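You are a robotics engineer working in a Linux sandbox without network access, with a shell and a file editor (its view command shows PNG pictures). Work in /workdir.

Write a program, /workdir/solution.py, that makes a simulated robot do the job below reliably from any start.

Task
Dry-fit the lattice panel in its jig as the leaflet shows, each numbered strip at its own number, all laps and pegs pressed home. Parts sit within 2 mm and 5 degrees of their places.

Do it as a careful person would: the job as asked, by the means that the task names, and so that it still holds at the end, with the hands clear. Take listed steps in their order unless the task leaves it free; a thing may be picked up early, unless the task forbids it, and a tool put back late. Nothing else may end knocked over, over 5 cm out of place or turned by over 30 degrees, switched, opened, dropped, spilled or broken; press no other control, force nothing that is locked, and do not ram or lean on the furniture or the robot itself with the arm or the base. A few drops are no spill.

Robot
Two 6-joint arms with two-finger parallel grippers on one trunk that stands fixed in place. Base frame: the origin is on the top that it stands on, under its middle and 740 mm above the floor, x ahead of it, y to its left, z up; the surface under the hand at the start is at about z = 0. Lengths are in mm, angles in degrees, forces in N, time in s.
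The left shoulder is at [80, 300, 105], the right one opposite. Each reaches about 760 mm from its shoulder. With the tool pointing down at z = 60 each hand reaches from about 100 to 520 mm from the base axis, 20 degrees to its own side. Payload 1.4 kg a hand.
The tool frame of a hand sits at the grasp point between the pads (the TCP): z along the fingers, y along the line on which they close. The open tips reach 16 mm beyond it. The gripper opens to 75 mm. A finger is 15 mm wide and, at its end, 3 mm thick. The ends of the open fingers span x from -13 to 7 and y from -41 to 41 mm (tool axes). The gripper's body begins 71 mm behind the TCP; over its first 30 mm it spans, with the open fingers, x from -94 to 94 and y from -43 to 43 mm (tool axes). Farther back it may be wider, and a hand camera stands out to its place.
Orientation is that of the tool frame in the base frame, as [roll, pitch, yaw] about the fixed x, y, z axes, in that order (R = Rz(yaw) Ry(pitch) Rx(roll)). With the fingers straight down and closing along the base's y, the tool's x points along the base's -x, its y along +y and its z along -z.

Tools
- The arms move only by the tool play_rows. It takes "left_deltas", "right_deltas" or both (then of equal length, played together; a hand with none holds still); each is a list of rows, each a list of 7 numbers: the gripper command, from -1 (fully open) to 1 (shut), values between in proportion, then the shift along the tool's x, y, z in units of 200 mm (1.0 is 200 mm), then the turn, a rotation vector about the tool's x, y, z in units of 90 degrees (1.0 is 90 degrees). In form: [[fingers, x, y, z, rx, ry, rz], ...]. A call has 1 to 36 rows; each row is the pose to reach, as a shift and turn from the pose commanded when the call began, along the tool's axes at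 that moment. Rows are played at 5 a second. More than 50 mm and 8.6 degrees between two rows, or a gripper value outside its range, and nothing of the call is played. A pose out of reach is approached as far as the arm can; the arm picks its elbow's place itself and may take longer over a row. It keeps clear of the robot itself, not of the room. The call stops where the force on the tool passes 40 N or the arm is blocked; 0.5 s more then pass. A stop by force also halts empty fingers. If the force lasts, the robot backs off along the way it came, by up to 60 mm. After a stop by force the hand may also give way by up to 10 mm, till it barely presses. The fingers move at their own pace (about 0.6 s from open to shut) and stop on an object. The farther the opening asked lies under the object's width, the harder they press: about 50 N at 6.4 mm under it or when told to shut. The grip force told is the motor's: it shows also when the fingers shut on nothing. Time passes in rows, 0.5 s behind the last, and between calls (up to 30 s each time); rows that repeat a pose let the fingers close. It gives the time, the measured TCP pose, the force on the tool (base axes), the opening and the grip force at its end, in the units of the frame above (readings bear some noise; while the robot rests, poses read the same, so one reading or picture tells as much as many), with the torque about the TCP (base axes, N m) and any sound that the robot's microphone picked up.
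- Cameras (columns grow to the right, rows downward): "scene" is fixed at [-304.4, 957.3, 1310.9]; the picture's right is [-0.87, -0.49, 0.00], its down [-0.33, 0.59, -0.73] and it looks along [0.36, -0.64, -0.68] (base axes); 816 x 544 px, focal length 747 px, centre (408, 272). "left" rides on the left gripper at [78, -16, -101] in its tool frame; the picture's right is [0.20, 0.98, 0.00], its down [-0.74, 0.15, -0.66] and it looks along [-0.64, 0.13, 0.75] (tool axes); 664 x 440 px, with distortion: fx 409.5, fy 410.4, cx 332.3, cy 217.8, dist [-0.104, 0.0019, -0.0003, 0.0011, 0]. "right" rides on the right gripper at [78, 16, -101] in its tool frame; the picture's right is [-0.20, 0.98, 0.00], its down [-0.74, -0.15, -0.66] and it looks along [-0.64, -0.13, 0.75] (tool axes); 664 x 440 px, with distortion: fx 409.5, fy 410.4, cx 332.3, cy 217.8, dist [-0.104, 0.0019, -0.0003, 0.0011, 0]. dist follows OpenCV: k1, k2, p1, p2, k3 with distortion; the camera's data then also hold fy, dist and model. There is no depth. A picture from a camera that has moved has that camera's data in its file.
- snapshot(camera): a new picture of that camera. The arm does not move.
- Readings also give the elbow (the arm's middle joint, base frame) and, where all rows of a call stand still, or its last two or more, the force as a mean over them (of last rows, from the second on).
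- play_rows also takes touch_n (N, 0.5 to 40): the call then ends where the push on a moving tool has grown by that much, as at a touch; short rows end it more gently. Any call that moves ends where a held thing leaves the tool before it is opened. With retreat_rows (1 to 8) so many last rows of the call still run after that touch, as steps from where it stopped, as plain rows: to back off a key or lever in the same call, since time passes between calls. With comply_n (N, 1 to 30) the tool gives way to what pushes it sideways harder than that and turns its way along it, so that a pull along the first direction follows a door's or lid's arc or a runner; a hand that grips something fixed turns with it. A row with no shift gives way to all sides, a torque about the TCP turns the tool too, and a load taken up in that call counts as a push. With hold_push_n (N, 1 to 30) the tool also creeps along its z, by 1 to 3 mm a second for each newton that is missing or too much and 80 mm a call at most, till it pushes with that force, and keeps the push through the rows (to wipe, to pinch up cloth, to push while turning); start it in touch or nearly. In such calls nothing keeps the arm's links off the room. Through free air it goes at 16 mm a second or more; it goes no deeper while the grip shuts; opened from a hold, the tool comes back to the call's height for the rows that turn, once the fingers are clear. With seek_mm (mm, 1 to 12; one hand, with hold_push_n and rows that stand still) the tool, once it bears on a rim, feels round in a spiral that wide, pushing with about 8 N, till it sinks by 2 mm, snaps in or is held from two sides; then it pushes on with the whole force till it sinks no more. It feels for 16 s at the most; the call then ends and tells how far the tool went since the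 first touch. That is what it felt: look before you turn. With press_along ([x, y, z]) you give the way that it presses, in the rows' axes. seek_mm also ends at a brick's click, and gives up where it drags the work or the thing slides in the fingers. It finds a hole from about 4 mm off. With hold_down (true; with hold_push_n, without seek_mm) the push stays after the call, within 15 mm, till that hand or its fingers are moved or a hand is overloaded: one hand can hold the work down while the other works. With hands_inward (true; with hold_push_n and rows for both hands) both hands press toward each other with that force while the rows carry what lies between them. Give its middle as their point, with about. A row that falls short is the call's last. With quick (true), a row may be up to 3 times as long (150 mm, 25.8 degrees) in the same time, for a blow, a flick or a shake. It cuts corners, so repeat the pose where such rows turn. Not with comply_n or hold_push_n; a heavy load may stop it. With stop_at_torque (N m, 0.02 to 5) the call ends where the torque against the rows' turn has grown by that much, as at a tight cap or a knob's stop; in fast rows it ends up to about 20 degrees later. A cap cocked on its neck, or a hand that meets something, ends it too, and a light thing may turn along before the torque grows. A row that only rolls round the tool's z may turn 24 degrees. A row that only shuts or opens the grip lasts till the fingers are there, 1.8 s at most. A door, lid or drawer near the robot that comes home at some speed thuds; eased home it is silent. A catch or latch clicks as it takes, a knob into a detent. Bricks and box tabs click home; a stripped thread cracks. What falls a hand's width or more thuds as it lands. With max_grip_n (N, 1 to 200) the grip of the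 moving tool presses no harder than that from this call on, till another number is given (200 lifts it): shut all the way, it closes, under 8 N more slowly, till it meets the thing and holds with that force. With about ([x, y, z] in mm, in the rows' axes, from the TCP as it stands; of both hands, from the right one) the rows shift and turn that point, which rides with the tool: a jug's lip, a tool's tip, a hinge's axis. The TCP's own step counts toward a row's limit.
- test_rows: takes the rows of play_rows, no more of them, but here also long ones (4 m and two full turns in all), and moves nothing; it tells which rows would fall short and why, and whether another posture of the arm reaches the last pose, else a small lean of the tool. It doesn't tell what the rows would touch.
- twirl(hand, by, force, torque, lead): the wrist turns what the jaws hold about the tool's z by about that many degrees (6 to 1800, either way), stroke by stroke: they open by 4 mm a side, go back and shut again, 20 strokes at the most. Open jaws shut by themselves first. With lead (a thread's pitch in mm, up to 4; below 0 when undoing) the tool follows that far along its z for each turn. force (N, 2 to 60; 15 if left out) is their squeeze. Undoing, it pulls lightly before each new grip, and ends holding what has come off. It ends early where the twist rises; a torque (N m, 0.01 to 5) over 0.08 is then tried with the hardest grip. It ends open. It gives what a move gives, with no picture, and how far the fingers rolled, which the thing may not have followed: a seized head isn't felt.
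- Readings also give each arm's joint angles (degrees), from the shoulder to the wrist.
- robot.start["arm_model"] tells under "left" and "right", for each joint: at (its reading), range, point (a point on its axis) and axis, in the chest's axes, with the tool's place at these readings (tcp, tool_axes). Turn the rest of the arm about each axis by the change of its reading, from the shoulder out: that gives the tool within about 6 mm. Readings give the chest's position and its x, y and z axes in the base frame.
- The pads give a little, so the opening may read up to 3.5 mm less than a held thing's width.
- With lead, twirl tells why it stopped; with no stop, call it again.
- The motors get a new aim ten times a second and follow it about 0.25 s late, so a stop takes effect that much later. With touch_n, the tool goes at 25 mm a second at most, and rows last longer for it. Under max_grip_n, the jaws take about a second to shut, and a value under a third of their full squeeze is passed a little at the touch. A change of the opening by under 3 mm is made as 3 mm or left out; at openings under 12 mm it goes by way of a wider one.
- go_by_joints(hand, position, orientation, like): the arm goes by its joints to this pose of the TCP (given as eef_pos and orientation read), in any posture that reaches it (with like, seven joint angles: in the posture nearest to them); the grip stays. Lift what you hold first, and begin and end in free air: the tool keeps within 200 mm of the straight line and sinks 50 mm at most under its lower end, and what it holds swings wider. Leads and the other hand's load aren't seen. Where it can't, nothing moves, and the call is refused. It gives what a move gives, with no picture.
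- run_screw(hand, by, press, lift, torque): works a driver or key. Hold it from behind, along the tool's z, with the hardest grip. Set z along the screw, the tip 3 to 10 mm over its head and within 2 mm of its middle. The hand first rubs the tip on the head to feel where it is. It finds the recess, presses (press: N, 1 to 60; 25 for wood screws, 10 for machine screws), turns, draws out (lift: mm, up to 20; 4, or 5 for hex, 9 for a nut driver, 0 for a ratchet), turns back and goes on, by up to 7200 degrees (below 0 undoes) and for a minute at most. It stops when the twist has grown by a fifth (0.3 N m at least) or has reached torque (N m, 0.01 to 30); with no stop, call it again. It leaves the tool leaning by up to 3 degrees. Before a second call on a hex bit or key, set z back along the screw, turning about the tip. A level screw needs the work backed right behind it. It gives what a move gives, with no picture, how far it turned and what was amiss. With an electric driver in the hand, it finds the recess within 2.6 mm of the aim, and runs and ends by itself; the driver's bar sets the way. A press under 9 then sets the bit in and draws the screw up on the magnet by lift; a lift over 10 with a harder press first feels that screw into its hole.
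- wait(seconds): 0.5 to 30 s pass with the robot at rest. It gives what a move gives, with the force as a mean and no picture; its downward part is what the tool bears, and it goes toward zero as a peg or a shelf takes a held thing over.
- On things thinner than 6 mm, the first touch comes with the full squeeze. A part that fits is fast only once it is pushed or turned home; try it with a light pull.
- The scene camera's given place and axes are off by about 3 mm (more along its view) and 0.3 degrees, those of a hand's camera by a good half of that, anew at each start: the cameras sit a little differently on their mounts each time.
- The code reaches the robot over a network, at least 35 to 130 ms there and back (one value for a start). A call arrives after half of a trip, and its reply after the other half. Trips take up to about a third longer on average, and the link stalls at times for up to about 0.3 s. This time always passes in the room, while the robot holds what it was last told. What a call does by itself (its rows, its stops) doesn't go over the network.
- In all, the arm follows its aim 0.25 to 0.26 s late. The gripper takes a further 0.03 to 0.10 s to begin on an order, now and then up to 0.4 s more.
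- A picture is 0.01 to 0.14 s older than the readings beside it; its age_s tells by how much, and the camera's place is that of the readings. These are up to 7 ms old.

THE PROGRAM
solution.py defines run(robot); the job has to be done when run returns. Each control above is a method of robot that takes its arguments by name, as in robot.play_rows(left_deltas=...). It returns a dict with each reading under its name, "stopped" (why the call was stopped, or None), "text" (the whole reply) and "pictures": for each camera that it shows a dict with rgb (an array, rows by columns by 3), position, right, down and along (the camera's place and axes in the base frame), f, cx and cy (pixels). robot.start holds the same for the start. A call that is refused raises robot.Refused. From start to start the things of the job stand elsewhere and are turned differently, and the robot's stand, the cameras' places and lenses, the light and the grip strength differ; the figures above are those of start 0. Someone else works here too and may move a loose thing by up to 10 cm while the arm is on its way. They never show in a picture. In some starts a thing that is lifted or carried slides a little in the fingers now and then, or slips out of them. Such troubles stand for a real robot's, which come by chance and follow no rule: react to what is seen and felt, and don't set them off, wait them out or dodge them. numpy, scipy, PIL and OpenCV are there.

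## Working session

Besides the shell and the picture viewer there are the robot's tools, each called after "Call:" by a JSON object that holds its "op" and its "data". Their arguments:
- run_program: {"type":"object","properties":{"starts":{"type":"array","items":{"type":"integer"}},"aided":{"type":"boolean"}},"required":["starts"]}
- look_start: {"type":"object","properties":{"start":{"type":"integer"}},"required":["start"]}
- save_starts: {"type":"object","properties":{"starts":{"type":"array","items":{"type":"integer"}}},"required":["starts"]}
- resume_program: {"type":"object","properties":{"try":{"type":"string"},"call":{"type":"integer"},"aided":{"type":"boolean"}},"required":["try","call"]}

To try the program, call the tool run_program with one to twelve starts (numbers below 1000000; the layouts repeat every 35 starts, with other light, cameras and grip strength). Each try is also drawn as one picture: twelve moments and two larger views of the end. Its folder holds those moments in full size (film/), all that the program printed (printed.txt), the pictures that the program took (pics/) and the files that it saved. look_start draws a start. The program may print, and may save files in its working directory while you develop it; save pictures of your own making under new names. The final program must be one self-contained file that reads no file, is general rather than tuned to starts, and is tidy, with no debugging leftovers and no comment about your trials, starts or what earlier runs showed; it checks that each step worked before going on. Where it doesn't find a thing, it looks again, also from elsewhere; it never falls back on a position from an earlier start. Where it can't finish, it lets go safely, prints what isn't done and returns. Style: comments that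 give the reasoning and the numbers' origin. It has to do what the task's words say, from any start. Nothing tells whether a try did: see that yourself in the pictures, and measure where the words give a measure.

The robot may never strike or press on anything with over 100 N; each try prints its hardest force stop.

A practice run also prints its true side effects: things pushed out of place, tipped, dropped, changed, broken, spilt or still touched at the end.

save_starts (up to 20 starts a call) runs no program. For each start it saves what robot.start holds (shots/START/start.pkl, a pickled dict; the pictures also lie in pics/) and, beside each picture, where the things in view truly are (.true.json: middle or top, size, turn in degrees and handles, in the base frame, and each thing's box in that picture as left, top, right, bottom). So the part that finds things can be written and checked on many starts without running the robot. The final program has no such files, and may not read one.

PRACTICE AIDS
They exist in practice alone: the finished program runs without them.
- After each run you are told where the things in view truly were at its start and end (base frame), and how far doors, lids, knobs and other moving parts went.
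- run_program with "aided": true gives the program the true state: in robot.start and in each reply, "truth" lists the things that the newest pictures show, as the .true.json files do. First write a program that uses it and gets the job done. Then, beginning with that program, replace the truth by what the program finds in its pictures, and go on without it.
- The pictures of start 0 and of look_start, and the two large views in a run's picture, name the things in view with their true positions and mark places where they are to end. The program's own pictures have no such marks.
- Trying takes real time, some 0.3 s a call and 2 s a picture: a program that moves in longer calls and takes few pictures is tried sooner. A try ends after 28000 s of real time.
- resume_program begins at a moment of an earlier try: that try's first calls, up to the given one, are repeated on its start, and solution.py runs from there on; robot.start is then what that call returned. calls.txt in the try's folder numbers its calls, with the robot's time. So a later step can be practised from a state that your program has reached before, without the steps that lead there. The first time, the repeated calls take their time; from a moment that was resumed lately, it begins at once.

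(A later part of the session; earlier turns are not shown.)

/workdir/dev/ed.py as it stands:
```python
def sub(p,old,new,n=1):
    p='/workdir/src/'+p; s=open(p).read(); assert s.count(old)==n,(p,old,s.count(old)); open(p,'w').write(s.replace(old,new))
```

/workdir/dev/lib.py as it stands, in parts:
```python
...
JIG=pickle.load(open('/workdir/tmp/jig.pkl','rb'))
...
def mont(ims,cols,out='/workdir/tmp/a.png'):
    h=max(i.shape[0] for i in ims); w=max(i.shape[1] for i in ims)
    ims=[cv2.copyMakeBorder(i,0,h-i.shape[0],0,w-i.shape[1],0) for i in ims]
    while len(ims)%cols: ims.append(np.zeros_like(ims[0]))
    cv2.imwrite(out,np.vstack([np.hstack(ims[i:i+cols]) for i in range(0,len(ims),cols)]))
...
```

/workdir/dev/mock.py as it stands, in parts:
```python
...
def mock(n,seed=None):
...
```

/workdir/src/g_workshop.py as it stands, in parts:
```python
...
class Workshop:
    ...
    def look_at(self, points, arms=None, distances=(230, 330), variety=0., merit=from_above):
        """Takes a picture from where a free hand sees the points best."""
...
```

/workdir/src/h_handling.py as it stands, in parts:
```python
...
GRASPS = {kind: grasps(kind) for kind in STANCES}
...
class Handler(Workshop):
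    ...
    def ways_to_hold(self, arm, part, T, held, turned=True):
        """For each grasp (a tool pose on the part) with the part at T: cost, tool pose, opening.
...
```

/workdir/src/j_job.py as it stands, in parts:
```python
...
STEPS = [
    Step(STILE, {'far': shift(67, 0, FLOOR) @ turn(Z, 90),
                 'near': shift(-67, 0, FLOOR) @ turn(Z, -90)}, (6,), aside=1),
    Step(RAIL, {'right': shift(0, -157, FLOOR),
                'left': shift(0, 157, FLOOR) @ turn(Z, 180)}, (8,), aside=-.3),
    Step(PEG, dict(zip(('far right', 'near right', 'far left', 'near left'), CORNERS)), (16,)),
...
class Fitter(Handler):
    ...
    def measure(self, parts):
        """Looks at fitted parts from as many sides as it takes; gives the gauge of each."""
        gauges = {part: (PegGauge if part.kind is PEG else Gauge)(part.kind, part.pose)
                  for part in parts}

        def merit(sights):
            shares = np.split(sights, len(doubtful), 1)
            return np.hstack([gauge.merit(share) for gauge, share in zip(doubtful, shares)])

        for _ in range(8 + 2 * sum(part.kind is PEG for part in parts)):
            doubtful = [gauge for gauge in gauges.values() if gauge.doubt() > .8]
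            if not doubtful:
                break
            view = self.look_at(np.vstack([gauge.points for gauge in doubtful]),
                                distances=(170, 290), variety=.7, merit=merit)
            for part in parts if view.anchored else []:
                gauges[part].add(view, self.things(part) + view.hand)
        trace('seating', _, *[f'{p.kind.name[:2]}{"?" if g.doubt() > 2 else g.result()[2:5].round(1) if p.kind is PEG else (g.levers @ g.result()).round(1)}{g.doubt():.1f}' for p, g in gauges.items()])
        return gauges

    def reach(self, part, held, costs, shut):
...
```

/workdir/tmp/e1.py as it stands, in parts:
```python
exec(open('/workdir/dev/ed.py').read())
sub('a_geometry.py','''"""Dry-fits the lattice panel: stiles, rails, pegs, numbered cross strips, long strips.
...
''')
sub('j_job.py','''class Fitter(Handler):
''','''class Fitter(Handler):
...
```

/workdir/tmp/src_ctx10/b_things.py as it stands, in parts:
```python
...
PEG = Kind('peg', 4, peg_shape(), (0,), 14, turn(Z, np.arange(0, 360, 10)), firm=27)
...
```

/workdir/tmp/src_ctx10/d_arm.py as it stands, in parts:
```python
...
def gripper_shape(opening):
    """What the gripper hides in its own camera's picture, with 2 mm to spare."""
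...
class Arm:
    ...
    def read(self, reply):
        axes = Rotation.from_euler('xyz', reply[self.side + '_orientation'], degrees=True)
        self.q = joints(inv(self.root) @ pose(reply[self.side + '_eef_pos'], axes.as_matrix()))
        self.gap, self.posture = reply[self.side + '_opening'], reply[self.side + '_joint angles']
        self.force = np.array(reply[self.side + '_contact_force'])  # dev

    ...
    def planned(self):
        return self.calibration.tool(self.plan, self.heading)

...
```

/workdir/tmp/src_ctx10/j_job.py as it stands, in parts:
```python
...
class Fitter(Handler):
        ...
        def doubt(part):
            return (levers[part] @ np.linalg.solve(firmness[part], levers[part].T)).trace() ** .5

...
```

View /workdir/runs/038_start104/film.png

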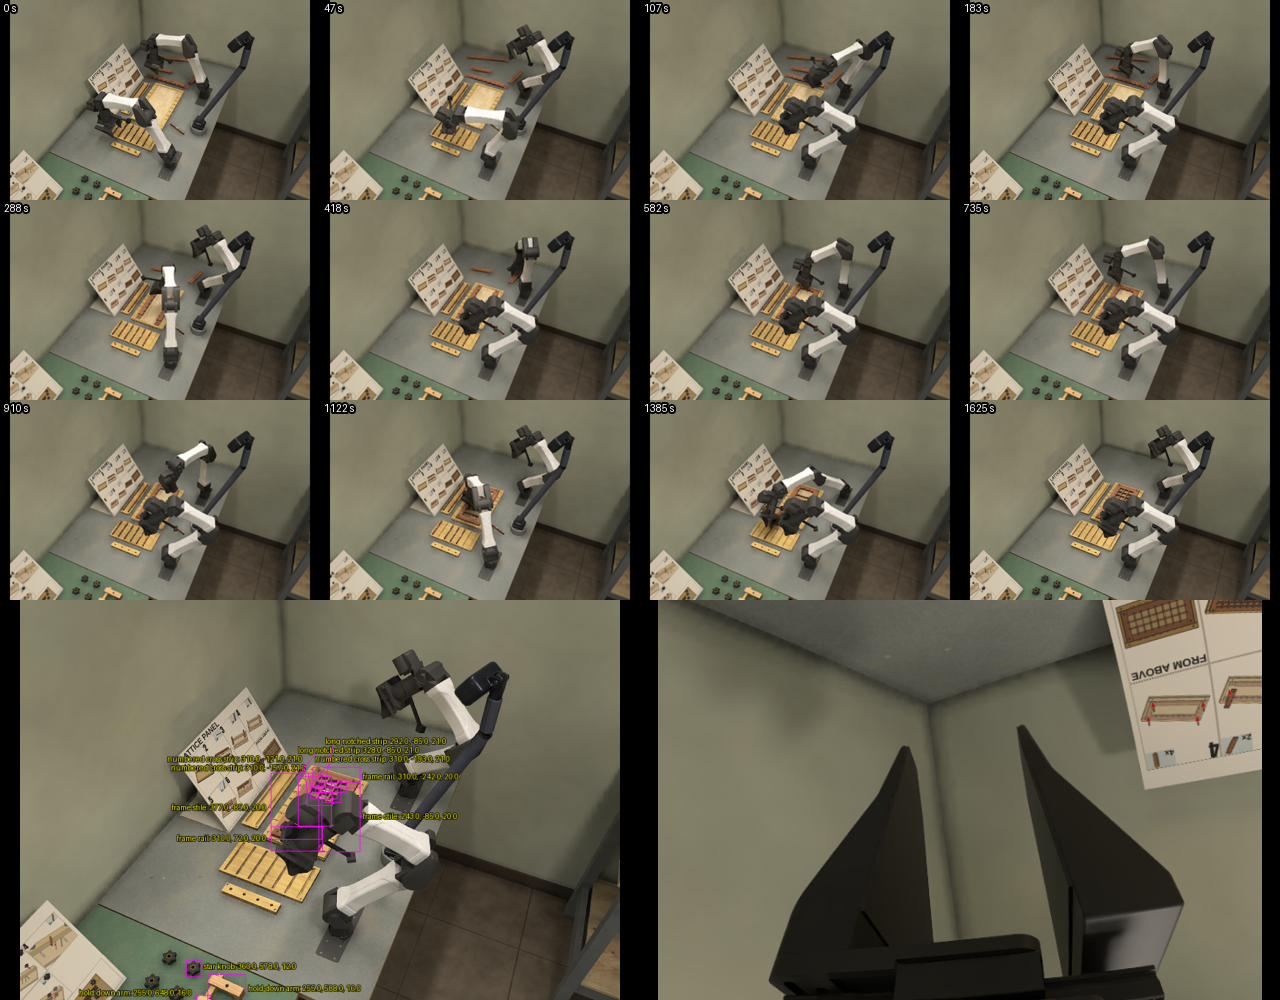

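```bash
cd /workdir && python3 - <<'E'
exec(open('/workdir/dev/ed.py').read())
sub('j_job.py','''            view = self.look_at(np.vstack([gauge.points for gauge in doubtful]),
                                distances=(170, 290), variety=.7, merit=merit)
''','''            try:
                view = self.look_at(np.vstack([gauge.points for gauge in doubtful]),
                                    distances=(170, 290), variety=.7, merit=merit)
            except Trouble:
                trace('NO VIEW')
                continue
''')
E
cat > tmp/p8.py <<'E'
exec(open('/workdir/dev/mock.py').read().split("if __name__")[0])
import copy
cnt=[0]
def trace(*a):
    if a[0]=='NO VIEW': cnt[0]+=1
for n in map(int,sys.argv[1:]):
  for seed in (1,2):
    w=mock(n,seed); looks=[0]; cnt[0]=0
    for step in STEPS:
        for p,T in zip([p for p in w.parts if p.kind is step.kind],step.places.values()): p.pose=T; p.fitted=True
    for a in w.arms: a.anchor=lambda: None
    def look(arm):
        v=copy.copy(w.views[arm.side]); v.camera=arm.planned@arm.calibration.mount; v.hand=[(gripper_shape(12),arm.planned)]; v.anchored=True; looks[0]+=1
        arm.calibration.sightings.append((arm.plan,)); return v
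    w.look=look
    pegs=[p for p in w.parts if p.kind is PEG]; g=w.measure(pegs)
    cover=[]
    for p in pegs:
        held,costs=GRASPS[PEG]; H=(PEG.alike[:,None]@held).reshape(-1,4,4)
        c=np.min([w.ways_to_hold(a,p,p.pose,H,turned=False)[0] for a in w.arms],0)+np.resize(costs,len(H))
        c=c.reshape(2,18,-1).min((0,2)); cover.append('%d/%d'%((c<10).sum(),np.isfinite(c).sum()))
    print(n,JIG[n],'looks',looks[0],'none',cnt[0],np.array([g[p].doubt() for p in pegs]),cover,flush=True)
E
(OMP_NUM_THREADS=1 python3 tmp/p8.py 0 1 3 5 7 > tmp/o1 2>&1 & OMP_NUM_THREADS=1 python3 tmp/p8.py 8 10 19 21 24 > tmp/o2 2>&1; wait); cat tmp/o1 tmp/o2
```

```text
0 (310, -185) looks 9 none 0 [0.77 0.76 0.78 0.73] ['18/18', '18/18', '18/18', '18/18']
0 (310, -185) looks 9 none 0 [0.79 0.75 0.76 0.78] ['18/18', '18/18', '18/18', '18/18']
1 (310, 115) looks 10 none 0 [0.8  0.78 0.74 0.7 ] ['18/18', '18/18', '18/18', '18/18']
1 (310, 115) looks 10 none 0 [0.77 0.78 0.78 0.74] ['18/18', '18/18', '18/18', '18/18']
3 (310, 15) looks 14 none 0 [0.76 0.76 0.75 0.69] ['18/18', '18/18', '18/18', '18/18']
3 (310, 15) looks 10 none 0 [0.76 0.77 0.76 0.77] ['18/18', '18/18', '18/18', '18/18']
5 (260, 165) looks 12 none 0 [0.78 0.73 0.76 0.75] ['18/18', '18/18', '18/18', '18/18']
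5 (260, 165) looks 11 none 0 [0.78 0.75 0.77 0.77] ['18/18', '18/18', '18/18', '18/18']
7 (310, -85) looks 12 none 0 [0.78 0.76 0.78 0.77] ['18/18', '18/18', '18/18', '18/18']
7 (310, -85) looks 11 none 0 [0.8  0.75 0.73 0.74] ['18/18', '18/18', '18/18', '18/18']
8 (260, -135) looks 11 none 0 [0.79 0.77 0.79 0.78] ['18/18', '18/18', '18/18', '18/18']
8 (260, -135) looks 9 none 0 [0.77 0.77 0.78 0.78] ['18/18', '18/18', '18/18', '18/18']
10 (310, -135) looks 12 none 0 [0.75 0.78 0.8  0.79] ['18/18', '18/18', '18/18', '18/18']
10 (310, -135) looks 8 none 0 [0.77 0.79 0.78 0.79] ['18/18', '18/18', '18/18', '18/18']
19 (260, -235) looks 9 none 0 [0.79 0.77 0.72 0.72] ['18/18', '18/18', '18/18', '18/18']
19 (260, -235) looks 11 none 0 [0.74 0.78 0.76 0.77] ['18/18', '18/18', '18/18', '18/18']
21 (210, -185) looks 10 none 0 [0.76 0.75 0.78 0.78] ['18/18', '0/4', '18/18', '18/18']
21 (210, -185) looks 11 none 0 [0.75 0.8  0.77 0.75] ['18/18', '4/5', '18/18', '18/18']
24 (310, -35) looks 11 none 0 [0.74 0.77 0.77 0.73] ['18/18', '18/18', '18/18', '18/18']
24 (310, -35) looks 11 none 0 [0.73 0.71 0.8  0.74] ['18/18', '18/18', '18/18', '18/18']
```

```bash
cd /workdir && ls runs/038_start105/pics/*.png | xargs -n1 basename | awk -F_ '$1>380 && $1<580' | tr '\n' ' '; cat tmp/v3.py
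```

```text
382_right.png 385_right.png 409_left.png 416_left.png 420_left.png 447_left.png 454_left.png 456_scene.png 464_right.png 470_left.png 484_right.png 487_right.png 494_right.png 511_right.png 522_right.png 530_right.png 546_right.png 558_right.png 565_right.png 575_left.png exec(open('/workdir/dev/lib.py').read())
L=load_run(sys.argv[1]); ims=[]
want=[int(a) for a in sys.argv[4:]]
for l in L:
    if l['n'] in want:
        im=cv2.imread(l['file']); im=cv2.rotate(im,cv2.ROTATE_180); s=float(sys.argv[3]); im=cv2.resize(im,None,fx=s,fy=s,interpolation=cv2.INTER_CUBIC if s>1 else cv2.INTER_AREA); im=(255*(im/255.)**.75).astype('u1')
        cv2.putText(im,str(l['n']),(4,20),0,.7,(0,255,255),2); ims.append(im)
mont(ims,int(sys.argv[2]))
```

```bash
cd /workdir && cat > tmp/v9.py <<'E'
exec(open('/workdir/dev/lib.py').read())
ims=[]
for n in sys.argv[4:]:
    f=glob.glob('/workdir/runs/%s/pics/%s_*.png'%(sys.argv[1],n.zfill(3)))[0]
    im=cv2.imread(f); im=im if 'scene' in f else cv2.rotate(im,cv2.ROTATE_180); s=float(sys.argv[3])*664/im.shape[1]; im=cv2.resize(im,None,fx=s,fy=s,interpolation=cv2.INTER_AREA); im=(255*(im/255.)**.75).astype('u1')
    cv2.putText(im,os.path.basename(f)[:-4],(4,16),0,.5,(0,255,255),1); ims.append(im)
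mont(ims,int(sys.argv[2]))
E
python3 tmp/v9.py 038_start105 3 .6 484 487 494 511 522 530 546 558 565
```

```text
(no output)
```

View /workdir/tmp/a.png

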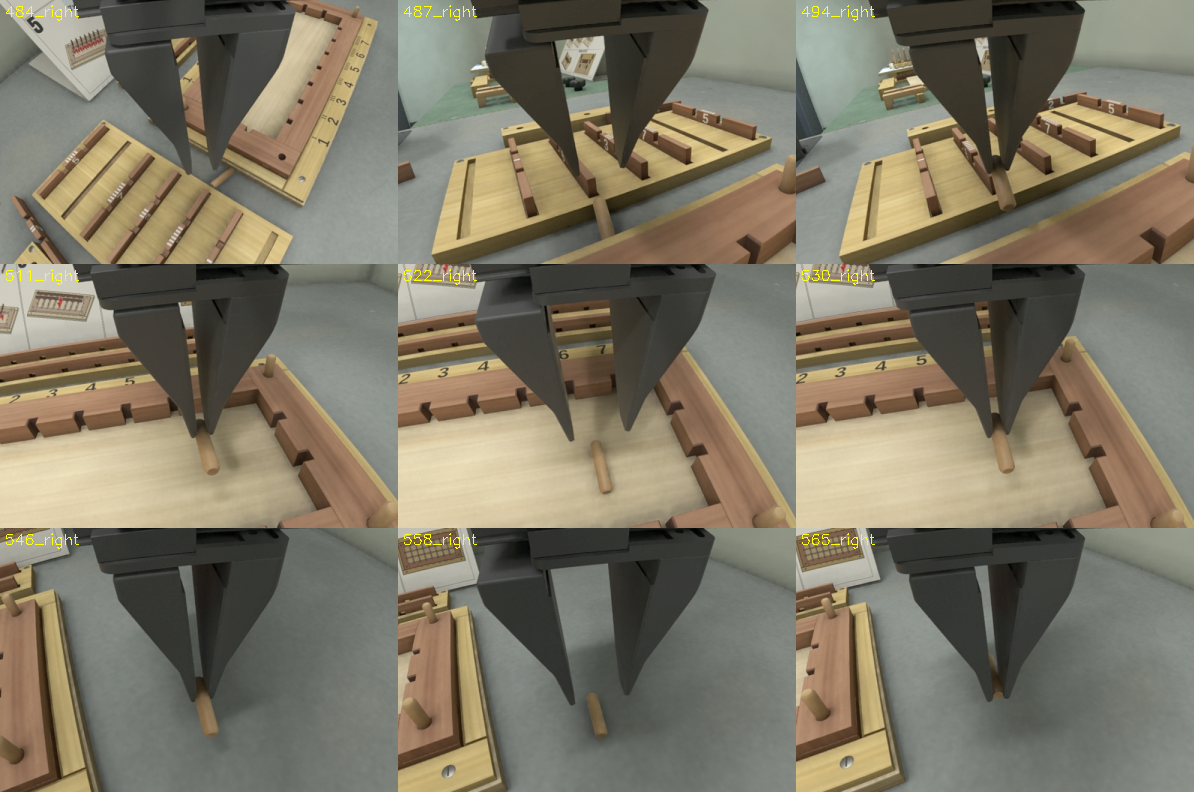

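```bash
cd /workdir && ls && wc -l src/*.py && cat src/j_job.py
```

```text
dev
pics
runs
shots
solution.py
src
start0
tmp
    81 src/a_geometry.py
   249 src/b_things.py
   233 src/c_vision.py
   404 src/d_arm.py
   325 src/e_finding.py
   180 src/f_planning.py
   370 src/g_workshop.py
   316 src/h_handling.py
   412 src/j_job.py
  2570 total

# ------------------------------------------------------------------------------------------------
# The job
# ------------------------------------------------------------------------------------------------

class Step:
    """A step of the leaflet.

    places: pose by number or name. ledges: the heights over its place at which a part may catch.
    aside: how far along its y it is offered, where a chamfer of the jig allows for that.
    """

    def __init__(self, kind, places, ledges, aside=0.):
        self.kind, self.places, self.ledges, self.aside = kind, places, ledges, aside


STEPS = [
    Step(STILE, {'far': shift(67, 0, FLOOR) @ turn(Z, 90),
                 'near': shift(-67, 0, FLOOR) @ turn(Z, -90)}, (6,), aside=1),
    Step(RAIL, {'right': shift(0, -157, FLOOR),
                'left': shift(0, 157, FLOOR) @ turn(Z, 180)}, (8,), aside=-.3),
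    Step(PEG, dict(zip(('far right', 'near right', 'far left', 'near left'), CORNERS)), (16,)),
    Step(CROSS, {number: shift(0, y, FLOOR) for number, y in NUMBER_Y.items()}, (16,)),
    Step(LONG, {'far': shift(PITCH / 2, 0, FLOOR) @ turn(Z, 90),
                'near': shift(-PITCH / 2, 0, FLOOR) @ turn(Z, 90)}, (18, 16, 8.7)),
]


def in_jig(part):
    return (np.abs(part_balls(part.kind, part.pose)[:, :2]) < np.add(POCKET, 10)).all(1).any()


def crowds(part, other):
    ours, theirs = (part_balls(each.kind, each.pose) for each in (part, other))
    return (norm(ours[:, None, :3] - theirs[:, :3], axis=2) - ours[:, 3:] - theirs[:, 3]).min() < 20


class Fitter(Handler):
    """Works held parts into their places by touch, and checks by sight that they are home."""

    def wiggle(self, arm, T, push, side, along=0):
        """Pushes the held part down at T while it is rubbed to and fro, in all directions in turn.

        The wrist gives 4 mm to a newton, so forces decide where the part goes rather than aims.
        The strokes die away, which leaves it in their middle.
        """
        part, seat = arm.load
        arm.plan = arm.solve(T @ inv(seat), arm.heading)
        t = np.arange(1, 19)
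        heading = RANDOM.uniform(0, 2 * np.pi) + t * np.pi / t[-1]
        size = side * np.minimum(t / 3, (t[-1] - t) / 8).clip(0, 1)
        stroke = size * np.sin(t * np.pi / 2)
        twisting = size * np.sin(t * 2 * np.pi / 3) * .3 * part.kind.length / 1000
        arm.exert(T, np.c_[stroke * np.cos(heading) + along, stroke * np.sin(heading),
                           np.full(len(t), -push), twisting])

    def press(self, arm, T, seat, force):
        """Presses down on what is at seat in the tool; returns its height over T after that.

        The push is eased off first, as the arm bends under it in a way that isn't read.
        """
        for push, rows in ((force, 4), (3, 2)):
            here = T @ pose((inv(T) @ arm.tool @ seat)[:3, 3].clip((-1, -1, 0), (1, 1, 99)))
            arm.plan = arm.solve(here @ inv(seat), arm.heading)
            arm.exert(here, np.outer(np.minimum(np.arange(1, rows + 1) / (rows - 1), 1),
                                     (0, 0, -push, 0)))
        return (inv(T) @ arm.tool @ seat)[Z, 3]

    def tip_in(self, arm, T, attempt):
        """Puts a rail in one end first, and levels it with that end pushed against the stile.

        Slid about level on the laps, it would drag the loose stiles together. In case they have
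        moved, further attempts take the ends in turn and begin farther in.
        """
        unseat, ends = inv(arm.load[1]), np.array([-1, 1])
        room = leeway(arm.solve(up(T, 29) @ turn(Y, 5 * ends) @ unseat))
        end = ends[room.argmin() if attempt % 2 and room.min() > 1 else room.argmax()]
        # The high end is turned 1 mm toward the fence, whose chamfer leads it in.
        T = T @ shift(y=-.5) @ turn(Z, .5 * end)
        # Tipped by 5 degrees, the low end comes down on the fence, clear of the stile; from there
        # it is drawn into the corner of the stile's lap and shoulder.
        landing, corner = (T @ shift(*at) @ turn(Y, 5 * end) @ unseat
                           for at in ((-(4 + 3 * attempt) * end, -1.7, 10.4), (0, .3, 7.2)))
        trim = inv(landing) @ arm.descend(landing, (19, 14, 8, 3, 0))
        note('', arm.offset(T))
        arm.exert(T, np.array([(0, 0, -1.5, 0)] * 2))
        if arm.offset(T)[Z] > 12.5:
            raise Trouble('the rail has landed on a stile')
        arm.exert(T, np.array([(2 * end, 1, -1.2, 0)] * (5 + attempt)), corner @ trim)
        note('>', arm.offset(T))
        arm.exert(T, np.array([(3 * end, -.8, -.5, .05 * end)] * 7), up(T, 2) @ unseat @ trim)
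        note('t', arm.offset(T))
        for side in (1.5, 2, 2.5):
            if (height := arm.offset(T)[Z]) > 4.7:
                self.wiggle(arm, up(T, height), 3, side, end)
                note('~', arm.offset(T))
        if arm.offset(T)[Z] > 4.7:
            raise Trouble('the rail has caught on a stile')

    def sink(self, arm, step, T):
        """Works the held part down, ledge by ledge."""
        seat, centre = arm.load[1], np.zeros(2)
        tool = arm.descend(T @ inv(seat), step.ledges[0] + np.array([10, 6, 3]))
        note('', arm.offset(T))
        for ledge in (*step.ledges, 0):
            # On a ledge the height reads up to 2 mm low; 4.5 mm beyond it the push is about 4 N.
            passed = max(ledge - 3.3, 3)
            if arm.offset(T)[Z] > passed:
                arm.move(up(tool, max(ledge - 4.5, -1.5)), step=2.5)
                note('v', arm.offset(T))
            stuck = 0
            while (height := arm.offset(T)[Z]) > passed:
                if stuck == 9:
                    raise Trouble(f'the {step.kind.name} is stuck {height:.0f} mm over its place')
                self.wiggle(arm, T @ shift(*centre, height), 3, 1.5 + .5 * stuck)
                note('~', arm.offset(T))
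                centre = (centre - .4 * arm.offset(T)[:2]).clip(-4, 4)
                if step.kind is PEG or stuck in (4, 7):
                    self.press(arm, T, seat, min(step.kind.firm, 20 + stuck))
                    note('p', arm.offset(T))
                stuck += arm.offset(T)[Z] > height - 1.2

    def press_home(self, arm, step, T):
        """Presses until the height reads well within the task's 2 mm."""
        for _ in range(3):
            height = self.press(arm, T, arm.load[1], step.kind.firm)
            note('P', arm.offset(T))
            if height < 1.2:
                return
            self.wiggle(arm, up(T, height), 5, 3)
        raise Trouble(f'the {step.kind.name} does not go home')

    def fit(self, arm, step, place):
        """Fits the held part and lets go of it. If it sticks, it is lifted and offered again."""
        part, _ = arm.load
        for attempt in range(4):
            T = self.bring(arm, place)
            try:
                if step.kind is RAIL:
                    self.tip_in(arm, T @ shift(y=step.aside), attempt)
                else:
                    # How a long strip sits along the fingers can't be seen, so that is felt for.
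                    along = (0, 3, -3, 0)[attempt] * (step.kind is LONG)
                    self.sink(arm, step, T @ shift(along, step.aside))
                self.press_home(arm, step, T)
                break
            except Trouble as trouble:
                if not arm.holds(part.kind):
                    raise
                # Pulling on a peg that has begun to bind would lift the rail; and what is nearly
                # home may only sit low in the fingers. The inspection sees to both.
                if arm.offset(T)[Z] < (13 if part.kind is PEG else 3):
                    break
                if attempt == 3:
                    raise
                print(f'Trying again, as {trouble}.')
                self.withdraw(arm)
        if step.kind is STILE:  # against its fence, which leaves the most room for the rails
            arm.exert(T, np.array([(0, -3, -1, 0)] * 3))
        part.fitted = True
        self.release(arm, T)

    def measure(self, parts):
        """Looks at fitted parts from as many sides as it takes; gives the gauge of each."""
        gauges = {part: (PegGauge if part.kind is PEG else Gauge)(part.kind, part.pose)
                  for part in parts}

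        def merit(sights):
            shares = np.split(sights, len(doubtful), 1)
            return np.hstack([gauge.merit(share) for gauge, share in zip(doubtful, shares)])

        for _ in range(8 + 2 * sum(part.kind is PEG for part in parts)):
            doubtful = [gauge for gauge in gauges.values() if gauge.doubt() > .8]
            if not doubtful:
                break
            try:
                view = self.look_at(np.vstack([gauge.points for gauge in doubtful]),
                                    distances=(170, 290), variety=.7, merit=merit)
            except Trouble:
                trace('NO VIEW')
                continue
            for part in parts if view.anchored else []:
                gauges[part].add(view, self.things(part) + view.hand)
        trace('seating', _, *[f'{p.kind.name[:2]}{"?" if g.doubt() > 2 else g.result()[2:5].round(1) if p.kind is PEG else (g.levers @ g.result()).round(1)}{g.doubt():.1f}' for p, g in gauges.items()])
        return gauges

    def reach(self, part, held, costs, shut):
        """Goes over the best of some tool poses on a fitted part; gives arm and pose, or Nones."""
        ways = []
        for arm in self.arms:
            more, tools, openings = self.ways_to_hold(arm, part, part.pose, held, turned=False)
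            ways += [(arm, *way) for way in zip(tools, openings, costs + more)]
        arm, tool, opening, cost = min(ways, key=lambda way: way[-1])
        if np.isinf(cost):
            return None, None
        self.travel(arm, arm.solve(up(tool, HOVER)), 0 if shut else opening)
        self.look(arm)
        return arm, tool

    def tamp(self, part, x, force):
        """Presses on a fitted part with shut fingertips."""
        spot = shift(x, 0, part.kind.height)
        leans, yaws = (a.ravel() for a in np.meshgrid(range(-10, 41, 10), range(0, 360, 15)))
        # Upright, the tips' middle goes to the spot; leaning, their lower edge does.
        held = (spot @ turn(Z, yaws) @ DOWN @ turn(Y, -leans)
                @ shift(4 * np.sign(leans), 0, -TIP - np.abs(leans) / 40))
        arm, tool = self.reach(part, held, (leans / 20) ** 2, shut=True)
        if arm:
            arm.move(arm.descend(tool, (22, 17, 14)), step=2.5)
            self.press(arm, part.pose @ spot, inv(tool) @ part.pose @ spot, force)
            trace('tamped', part.kind.name, x, (arm.tool - tool)[2, 3])
            self.withdraw(arm)

    def square(self, peg, lean):
        """Rights a peg that leans (by a rotation vector), by pinching it between upright pads."""
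        held, costs = GRASPS[PEG]
        held = (PEG.alike[:, None] @ held).reshape(-1, 4, 4)
        left = (peg.pose @ held)[:, :3, Y] @ lean  # the pads can't right it about their own axis
        arm, tool = self.reach(peg, held, np.resize(costs, len(held)) + left ** 2, shut=False)
        if arm:
            arm.descend(tool, (24, 16, 7, 0))
            for opening in (0, arm.opening):
                arm.grip(opening)
                arm.relax()
                trace('squared', peg.pose[:2, 3], lean, tool[:3, Y] @ lean, untwist(inv(tool) @ arm.tool), arm.gap)
            self.withdraw(arm)

    def inspect(self, step):
        """Checks all that is fitted, presses home what stands proud, and rights leaning pegs.

        A part of this step that still isn't home counts as loose again. Others are returned.
        """
        parts = [part for part in self.parts if part.fitted]
        for last in (False, False, True):
            gauges, seats = self.measure(parts), {}
            for part, gauge in gauges.items():
                if gauge.doubt() > 2:
                    continue
                seats[part] = gauge.result()
                # The task allows 2 mm and 5 degrees; what was just fitted is held to less.
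                height, lean = (1.6, 4) if last or part.kind is not step.kind else (1.3, 2.8)
                ends = gauge.ends @ seats[part]
                if ends.max() < height and norm(seats[part][3:]) < lean:
                    parts.remove(part)
                elif last:
                    continue
                elif part.kind is not PEG:
                    for x in np.array([-.4, .4])[ends > 1]:
                        self.tamp(part, x * part.kind.length, 15)
                elif ends.max() < height:
                    self.square(part, seats[part][3:])
                else:
                    self.tamp(part, 0, PEG.firm)
        for part in parts:
            if part.kind is step.kind and part.kind is not PEG:
                if part in seats:
                    part.pose, part.fitted = part.pose @ twist(seats[part]), False
                else:
                    self.lose(part)
        return [part for part in parts if part.fitted]


class Builder(Fitter):
    """Follows the leaflet; after any setback it looks again and plans anew."""

    def __init__(self, robot):
        super().__init__(robot)
        self.proud = []  # parts that are in their places, but were not found to be home

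    def open_places(self, step):
        return {name: T for name, T in step.places.items()
                if not any(part.fitted and norm(part.pose[:3, 3] - T[:3, 3]) < 12
                           for part in self.parts)}

    def candidates(self, step):
        """The loose parts of a step. If some lie in the jig, and so in the way, only those."""
        parts = [part for part in self.parts if part.kind.upright is step.kind and not part.fitted]
        self.search(parts)
        if step.kind is CROSS:
            self.read_numbers()
        parts = [part for part in parts if part.loose]
        return [part for part in parts if in_jig(part)] or parts

    def next_move(self, step, parts):
        """The cheapest move toward an open place: part, place, arm, grasp and where to; or None."""
        moves = []
        for name, goal in self.open_places(step).items():
            moves += [(self.plan(part, goal), part, goal) for part in parts
                      if part.kind is step.kind and (step.kind is not CROSS or part.number == name)]
            moves = [move for move in moves if np.isfinite(move[0][0])]
            if moves and not self.setbacks:
                break
        if not moves:
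            return None
        (_, arm, grasp, target), part, goal = min(moves, key=lambda move: move[0][0])
        trace('plan', _, part.kind.name, arm.side, untwist(GRASPS[part.kind][0][grasp]), untwist(part.pose), '->', 'goal' if target is goal else 'stop', untwist(target))
        return part, goal, arm, grasp, target

    def stand_down(self, arm):
        """Stands the held part wherever that is easy."""
        part, seat = arm.load
        spots = self.stopovers(part)
        costs = [self.ways_to_hold(arm, part, up(T, 2.5), inv(seat)[None])[0][0] for T in spots]
        self.set_down(arm, spots[np.argmin(costs + RANDOM.uniform(0, 1, len(costs)))])

    def shift_aside(self, part):
        """Leaves a part upright and in the open, or nearer to that; says whether it could."""
        costs = self.grasp_costs(part, part.pose)
        if np.isinf(costs.min()):
            return self.shove(part)
        costs += RANDOM.uniform(0, 2 * self.setbacks, costs.shape)
        index, grasp = np.unravel_index(costs.argmin(), costs.shape)
        arm = self.arms[index]
        self.pick(part, arm, grasp)
        if part.kind not in KINDS:
            self.hand_over(arm)
            arm = self.other(arm)
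        self.stand_down(arm)
        return True

    def advance(self, step):
        """Moves one part, to its place or toward it."""
        parts = self.candidates(step)
        intruders = [part for part in self.parts if part.loose and in_jig(part)
                     and part.kind is not step.kind]
        move = None if intruders else self.next_move(step, parts)
        if move is None:
            awkward = intruders or [part for part in parts if part.kind is not step.kind
                                    or np.isinf(self.grasp_costs(part, part.pose).min())]
            awkward += [part for part in self.parts if part.loose and part not in awkward
                        and any(crowds(part, each) for each in awkward)]
            if not any(self.shift_aside(part) for part in awkward):
                raise Trouble(f'no {step.kind.name} is found that can be brought to its place')
            return
        part, goal, arm, grasp, target = move
        self.pick(part, arm, grasp)
        if target is goal:
            self.fit(arm, step, goal)
            self.setbacks = 0
        else:
            self.set_down(arm, target)

    def free_hands(self):
        """After a setback: notes what was dropped, and stands down what is still held."""
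        for arm in self.arms:
            if arm.load and not arm.holds(arm.load[0].kind):
                part, seat = arm.load
                arm.load, part.pose = None, arm.tool @ seat
                trace('DROPPED', part.kind.name, untwist(part.pose))
                self.lose(part)
                self.scan_scene()
            if arm.load or arm.tool[2, 3] < 100:
                self.withdraw(arm)
            if arm.load:
                self.stand_down(arm)

    def do(self, step):
        """Works at a step until all its parts are seen to be home."""
        for name, T in step.places.items():
            if Space(None, self.feet()).distance(part_balls(step.kind, T)[:, :3]).min() < -4:
                raise Trouble(f"an arm's foot stands in the place of the {name} {step.kind.name}")
        for _ in range(12 + 6 * step.kind.count):
            try:
                checkpoint(self)
                self.free_hands()
                if self.open_places(step):
                    self.advance(step)
                    continue
                self.proud = self.inspect(step)
                if not self.open_places(step):
                    return
            except (Trouble, ValueError) as trouble:  # numpy raises the latter at an empty search
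                print(f'Setback: {trouble}.')
                self.setbacks += 1
                if self.setbacks > 6:
                    break
        raise Trouble(f'the {step.kind.name}s could not be fitted')

    def build(self):
        self.begin()
        self.search(self.parts)
        for step in STEPS:
            self.do(step)

    def finish(self):
        """Stands down what is held, takes the hands away, and tells what isn't done."""
        if self.base is not None:
            for attempt in range(5):
                try:
                    for arm in self.arms:
                        if arm.load and attempt > 2:
                            self.lay_down(arm)
                    self.free_hands()
                    for arm in self.arms[::(-1) ** attempt]:  # one may be in the other's way
                        self.travel(arm, self.parking(arm), 40, alone=False)
                    break
                except Trouble as trouble:
                    print(f'Setback: {trouble}.')
        undone = [f'{step.kind.name} ({name})' for step in STEPS for name in self.open_places(step)]
        undone += [f'a {part.kind.name} may not be home' for part in self.proud]
        print(f'Not done: {", ".join(undone)}.' if undone else 'The panel is fitted.')


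def run(robot):
    """Does the job, or as much of it as can be done, and leaves the hands clear."""
    builder = Builder(robot)
    try:
        builder.build()
    except Trouble as trouble:
        print(f'Giving up: {trouble}.')
    finally:
        builder.finish()
```

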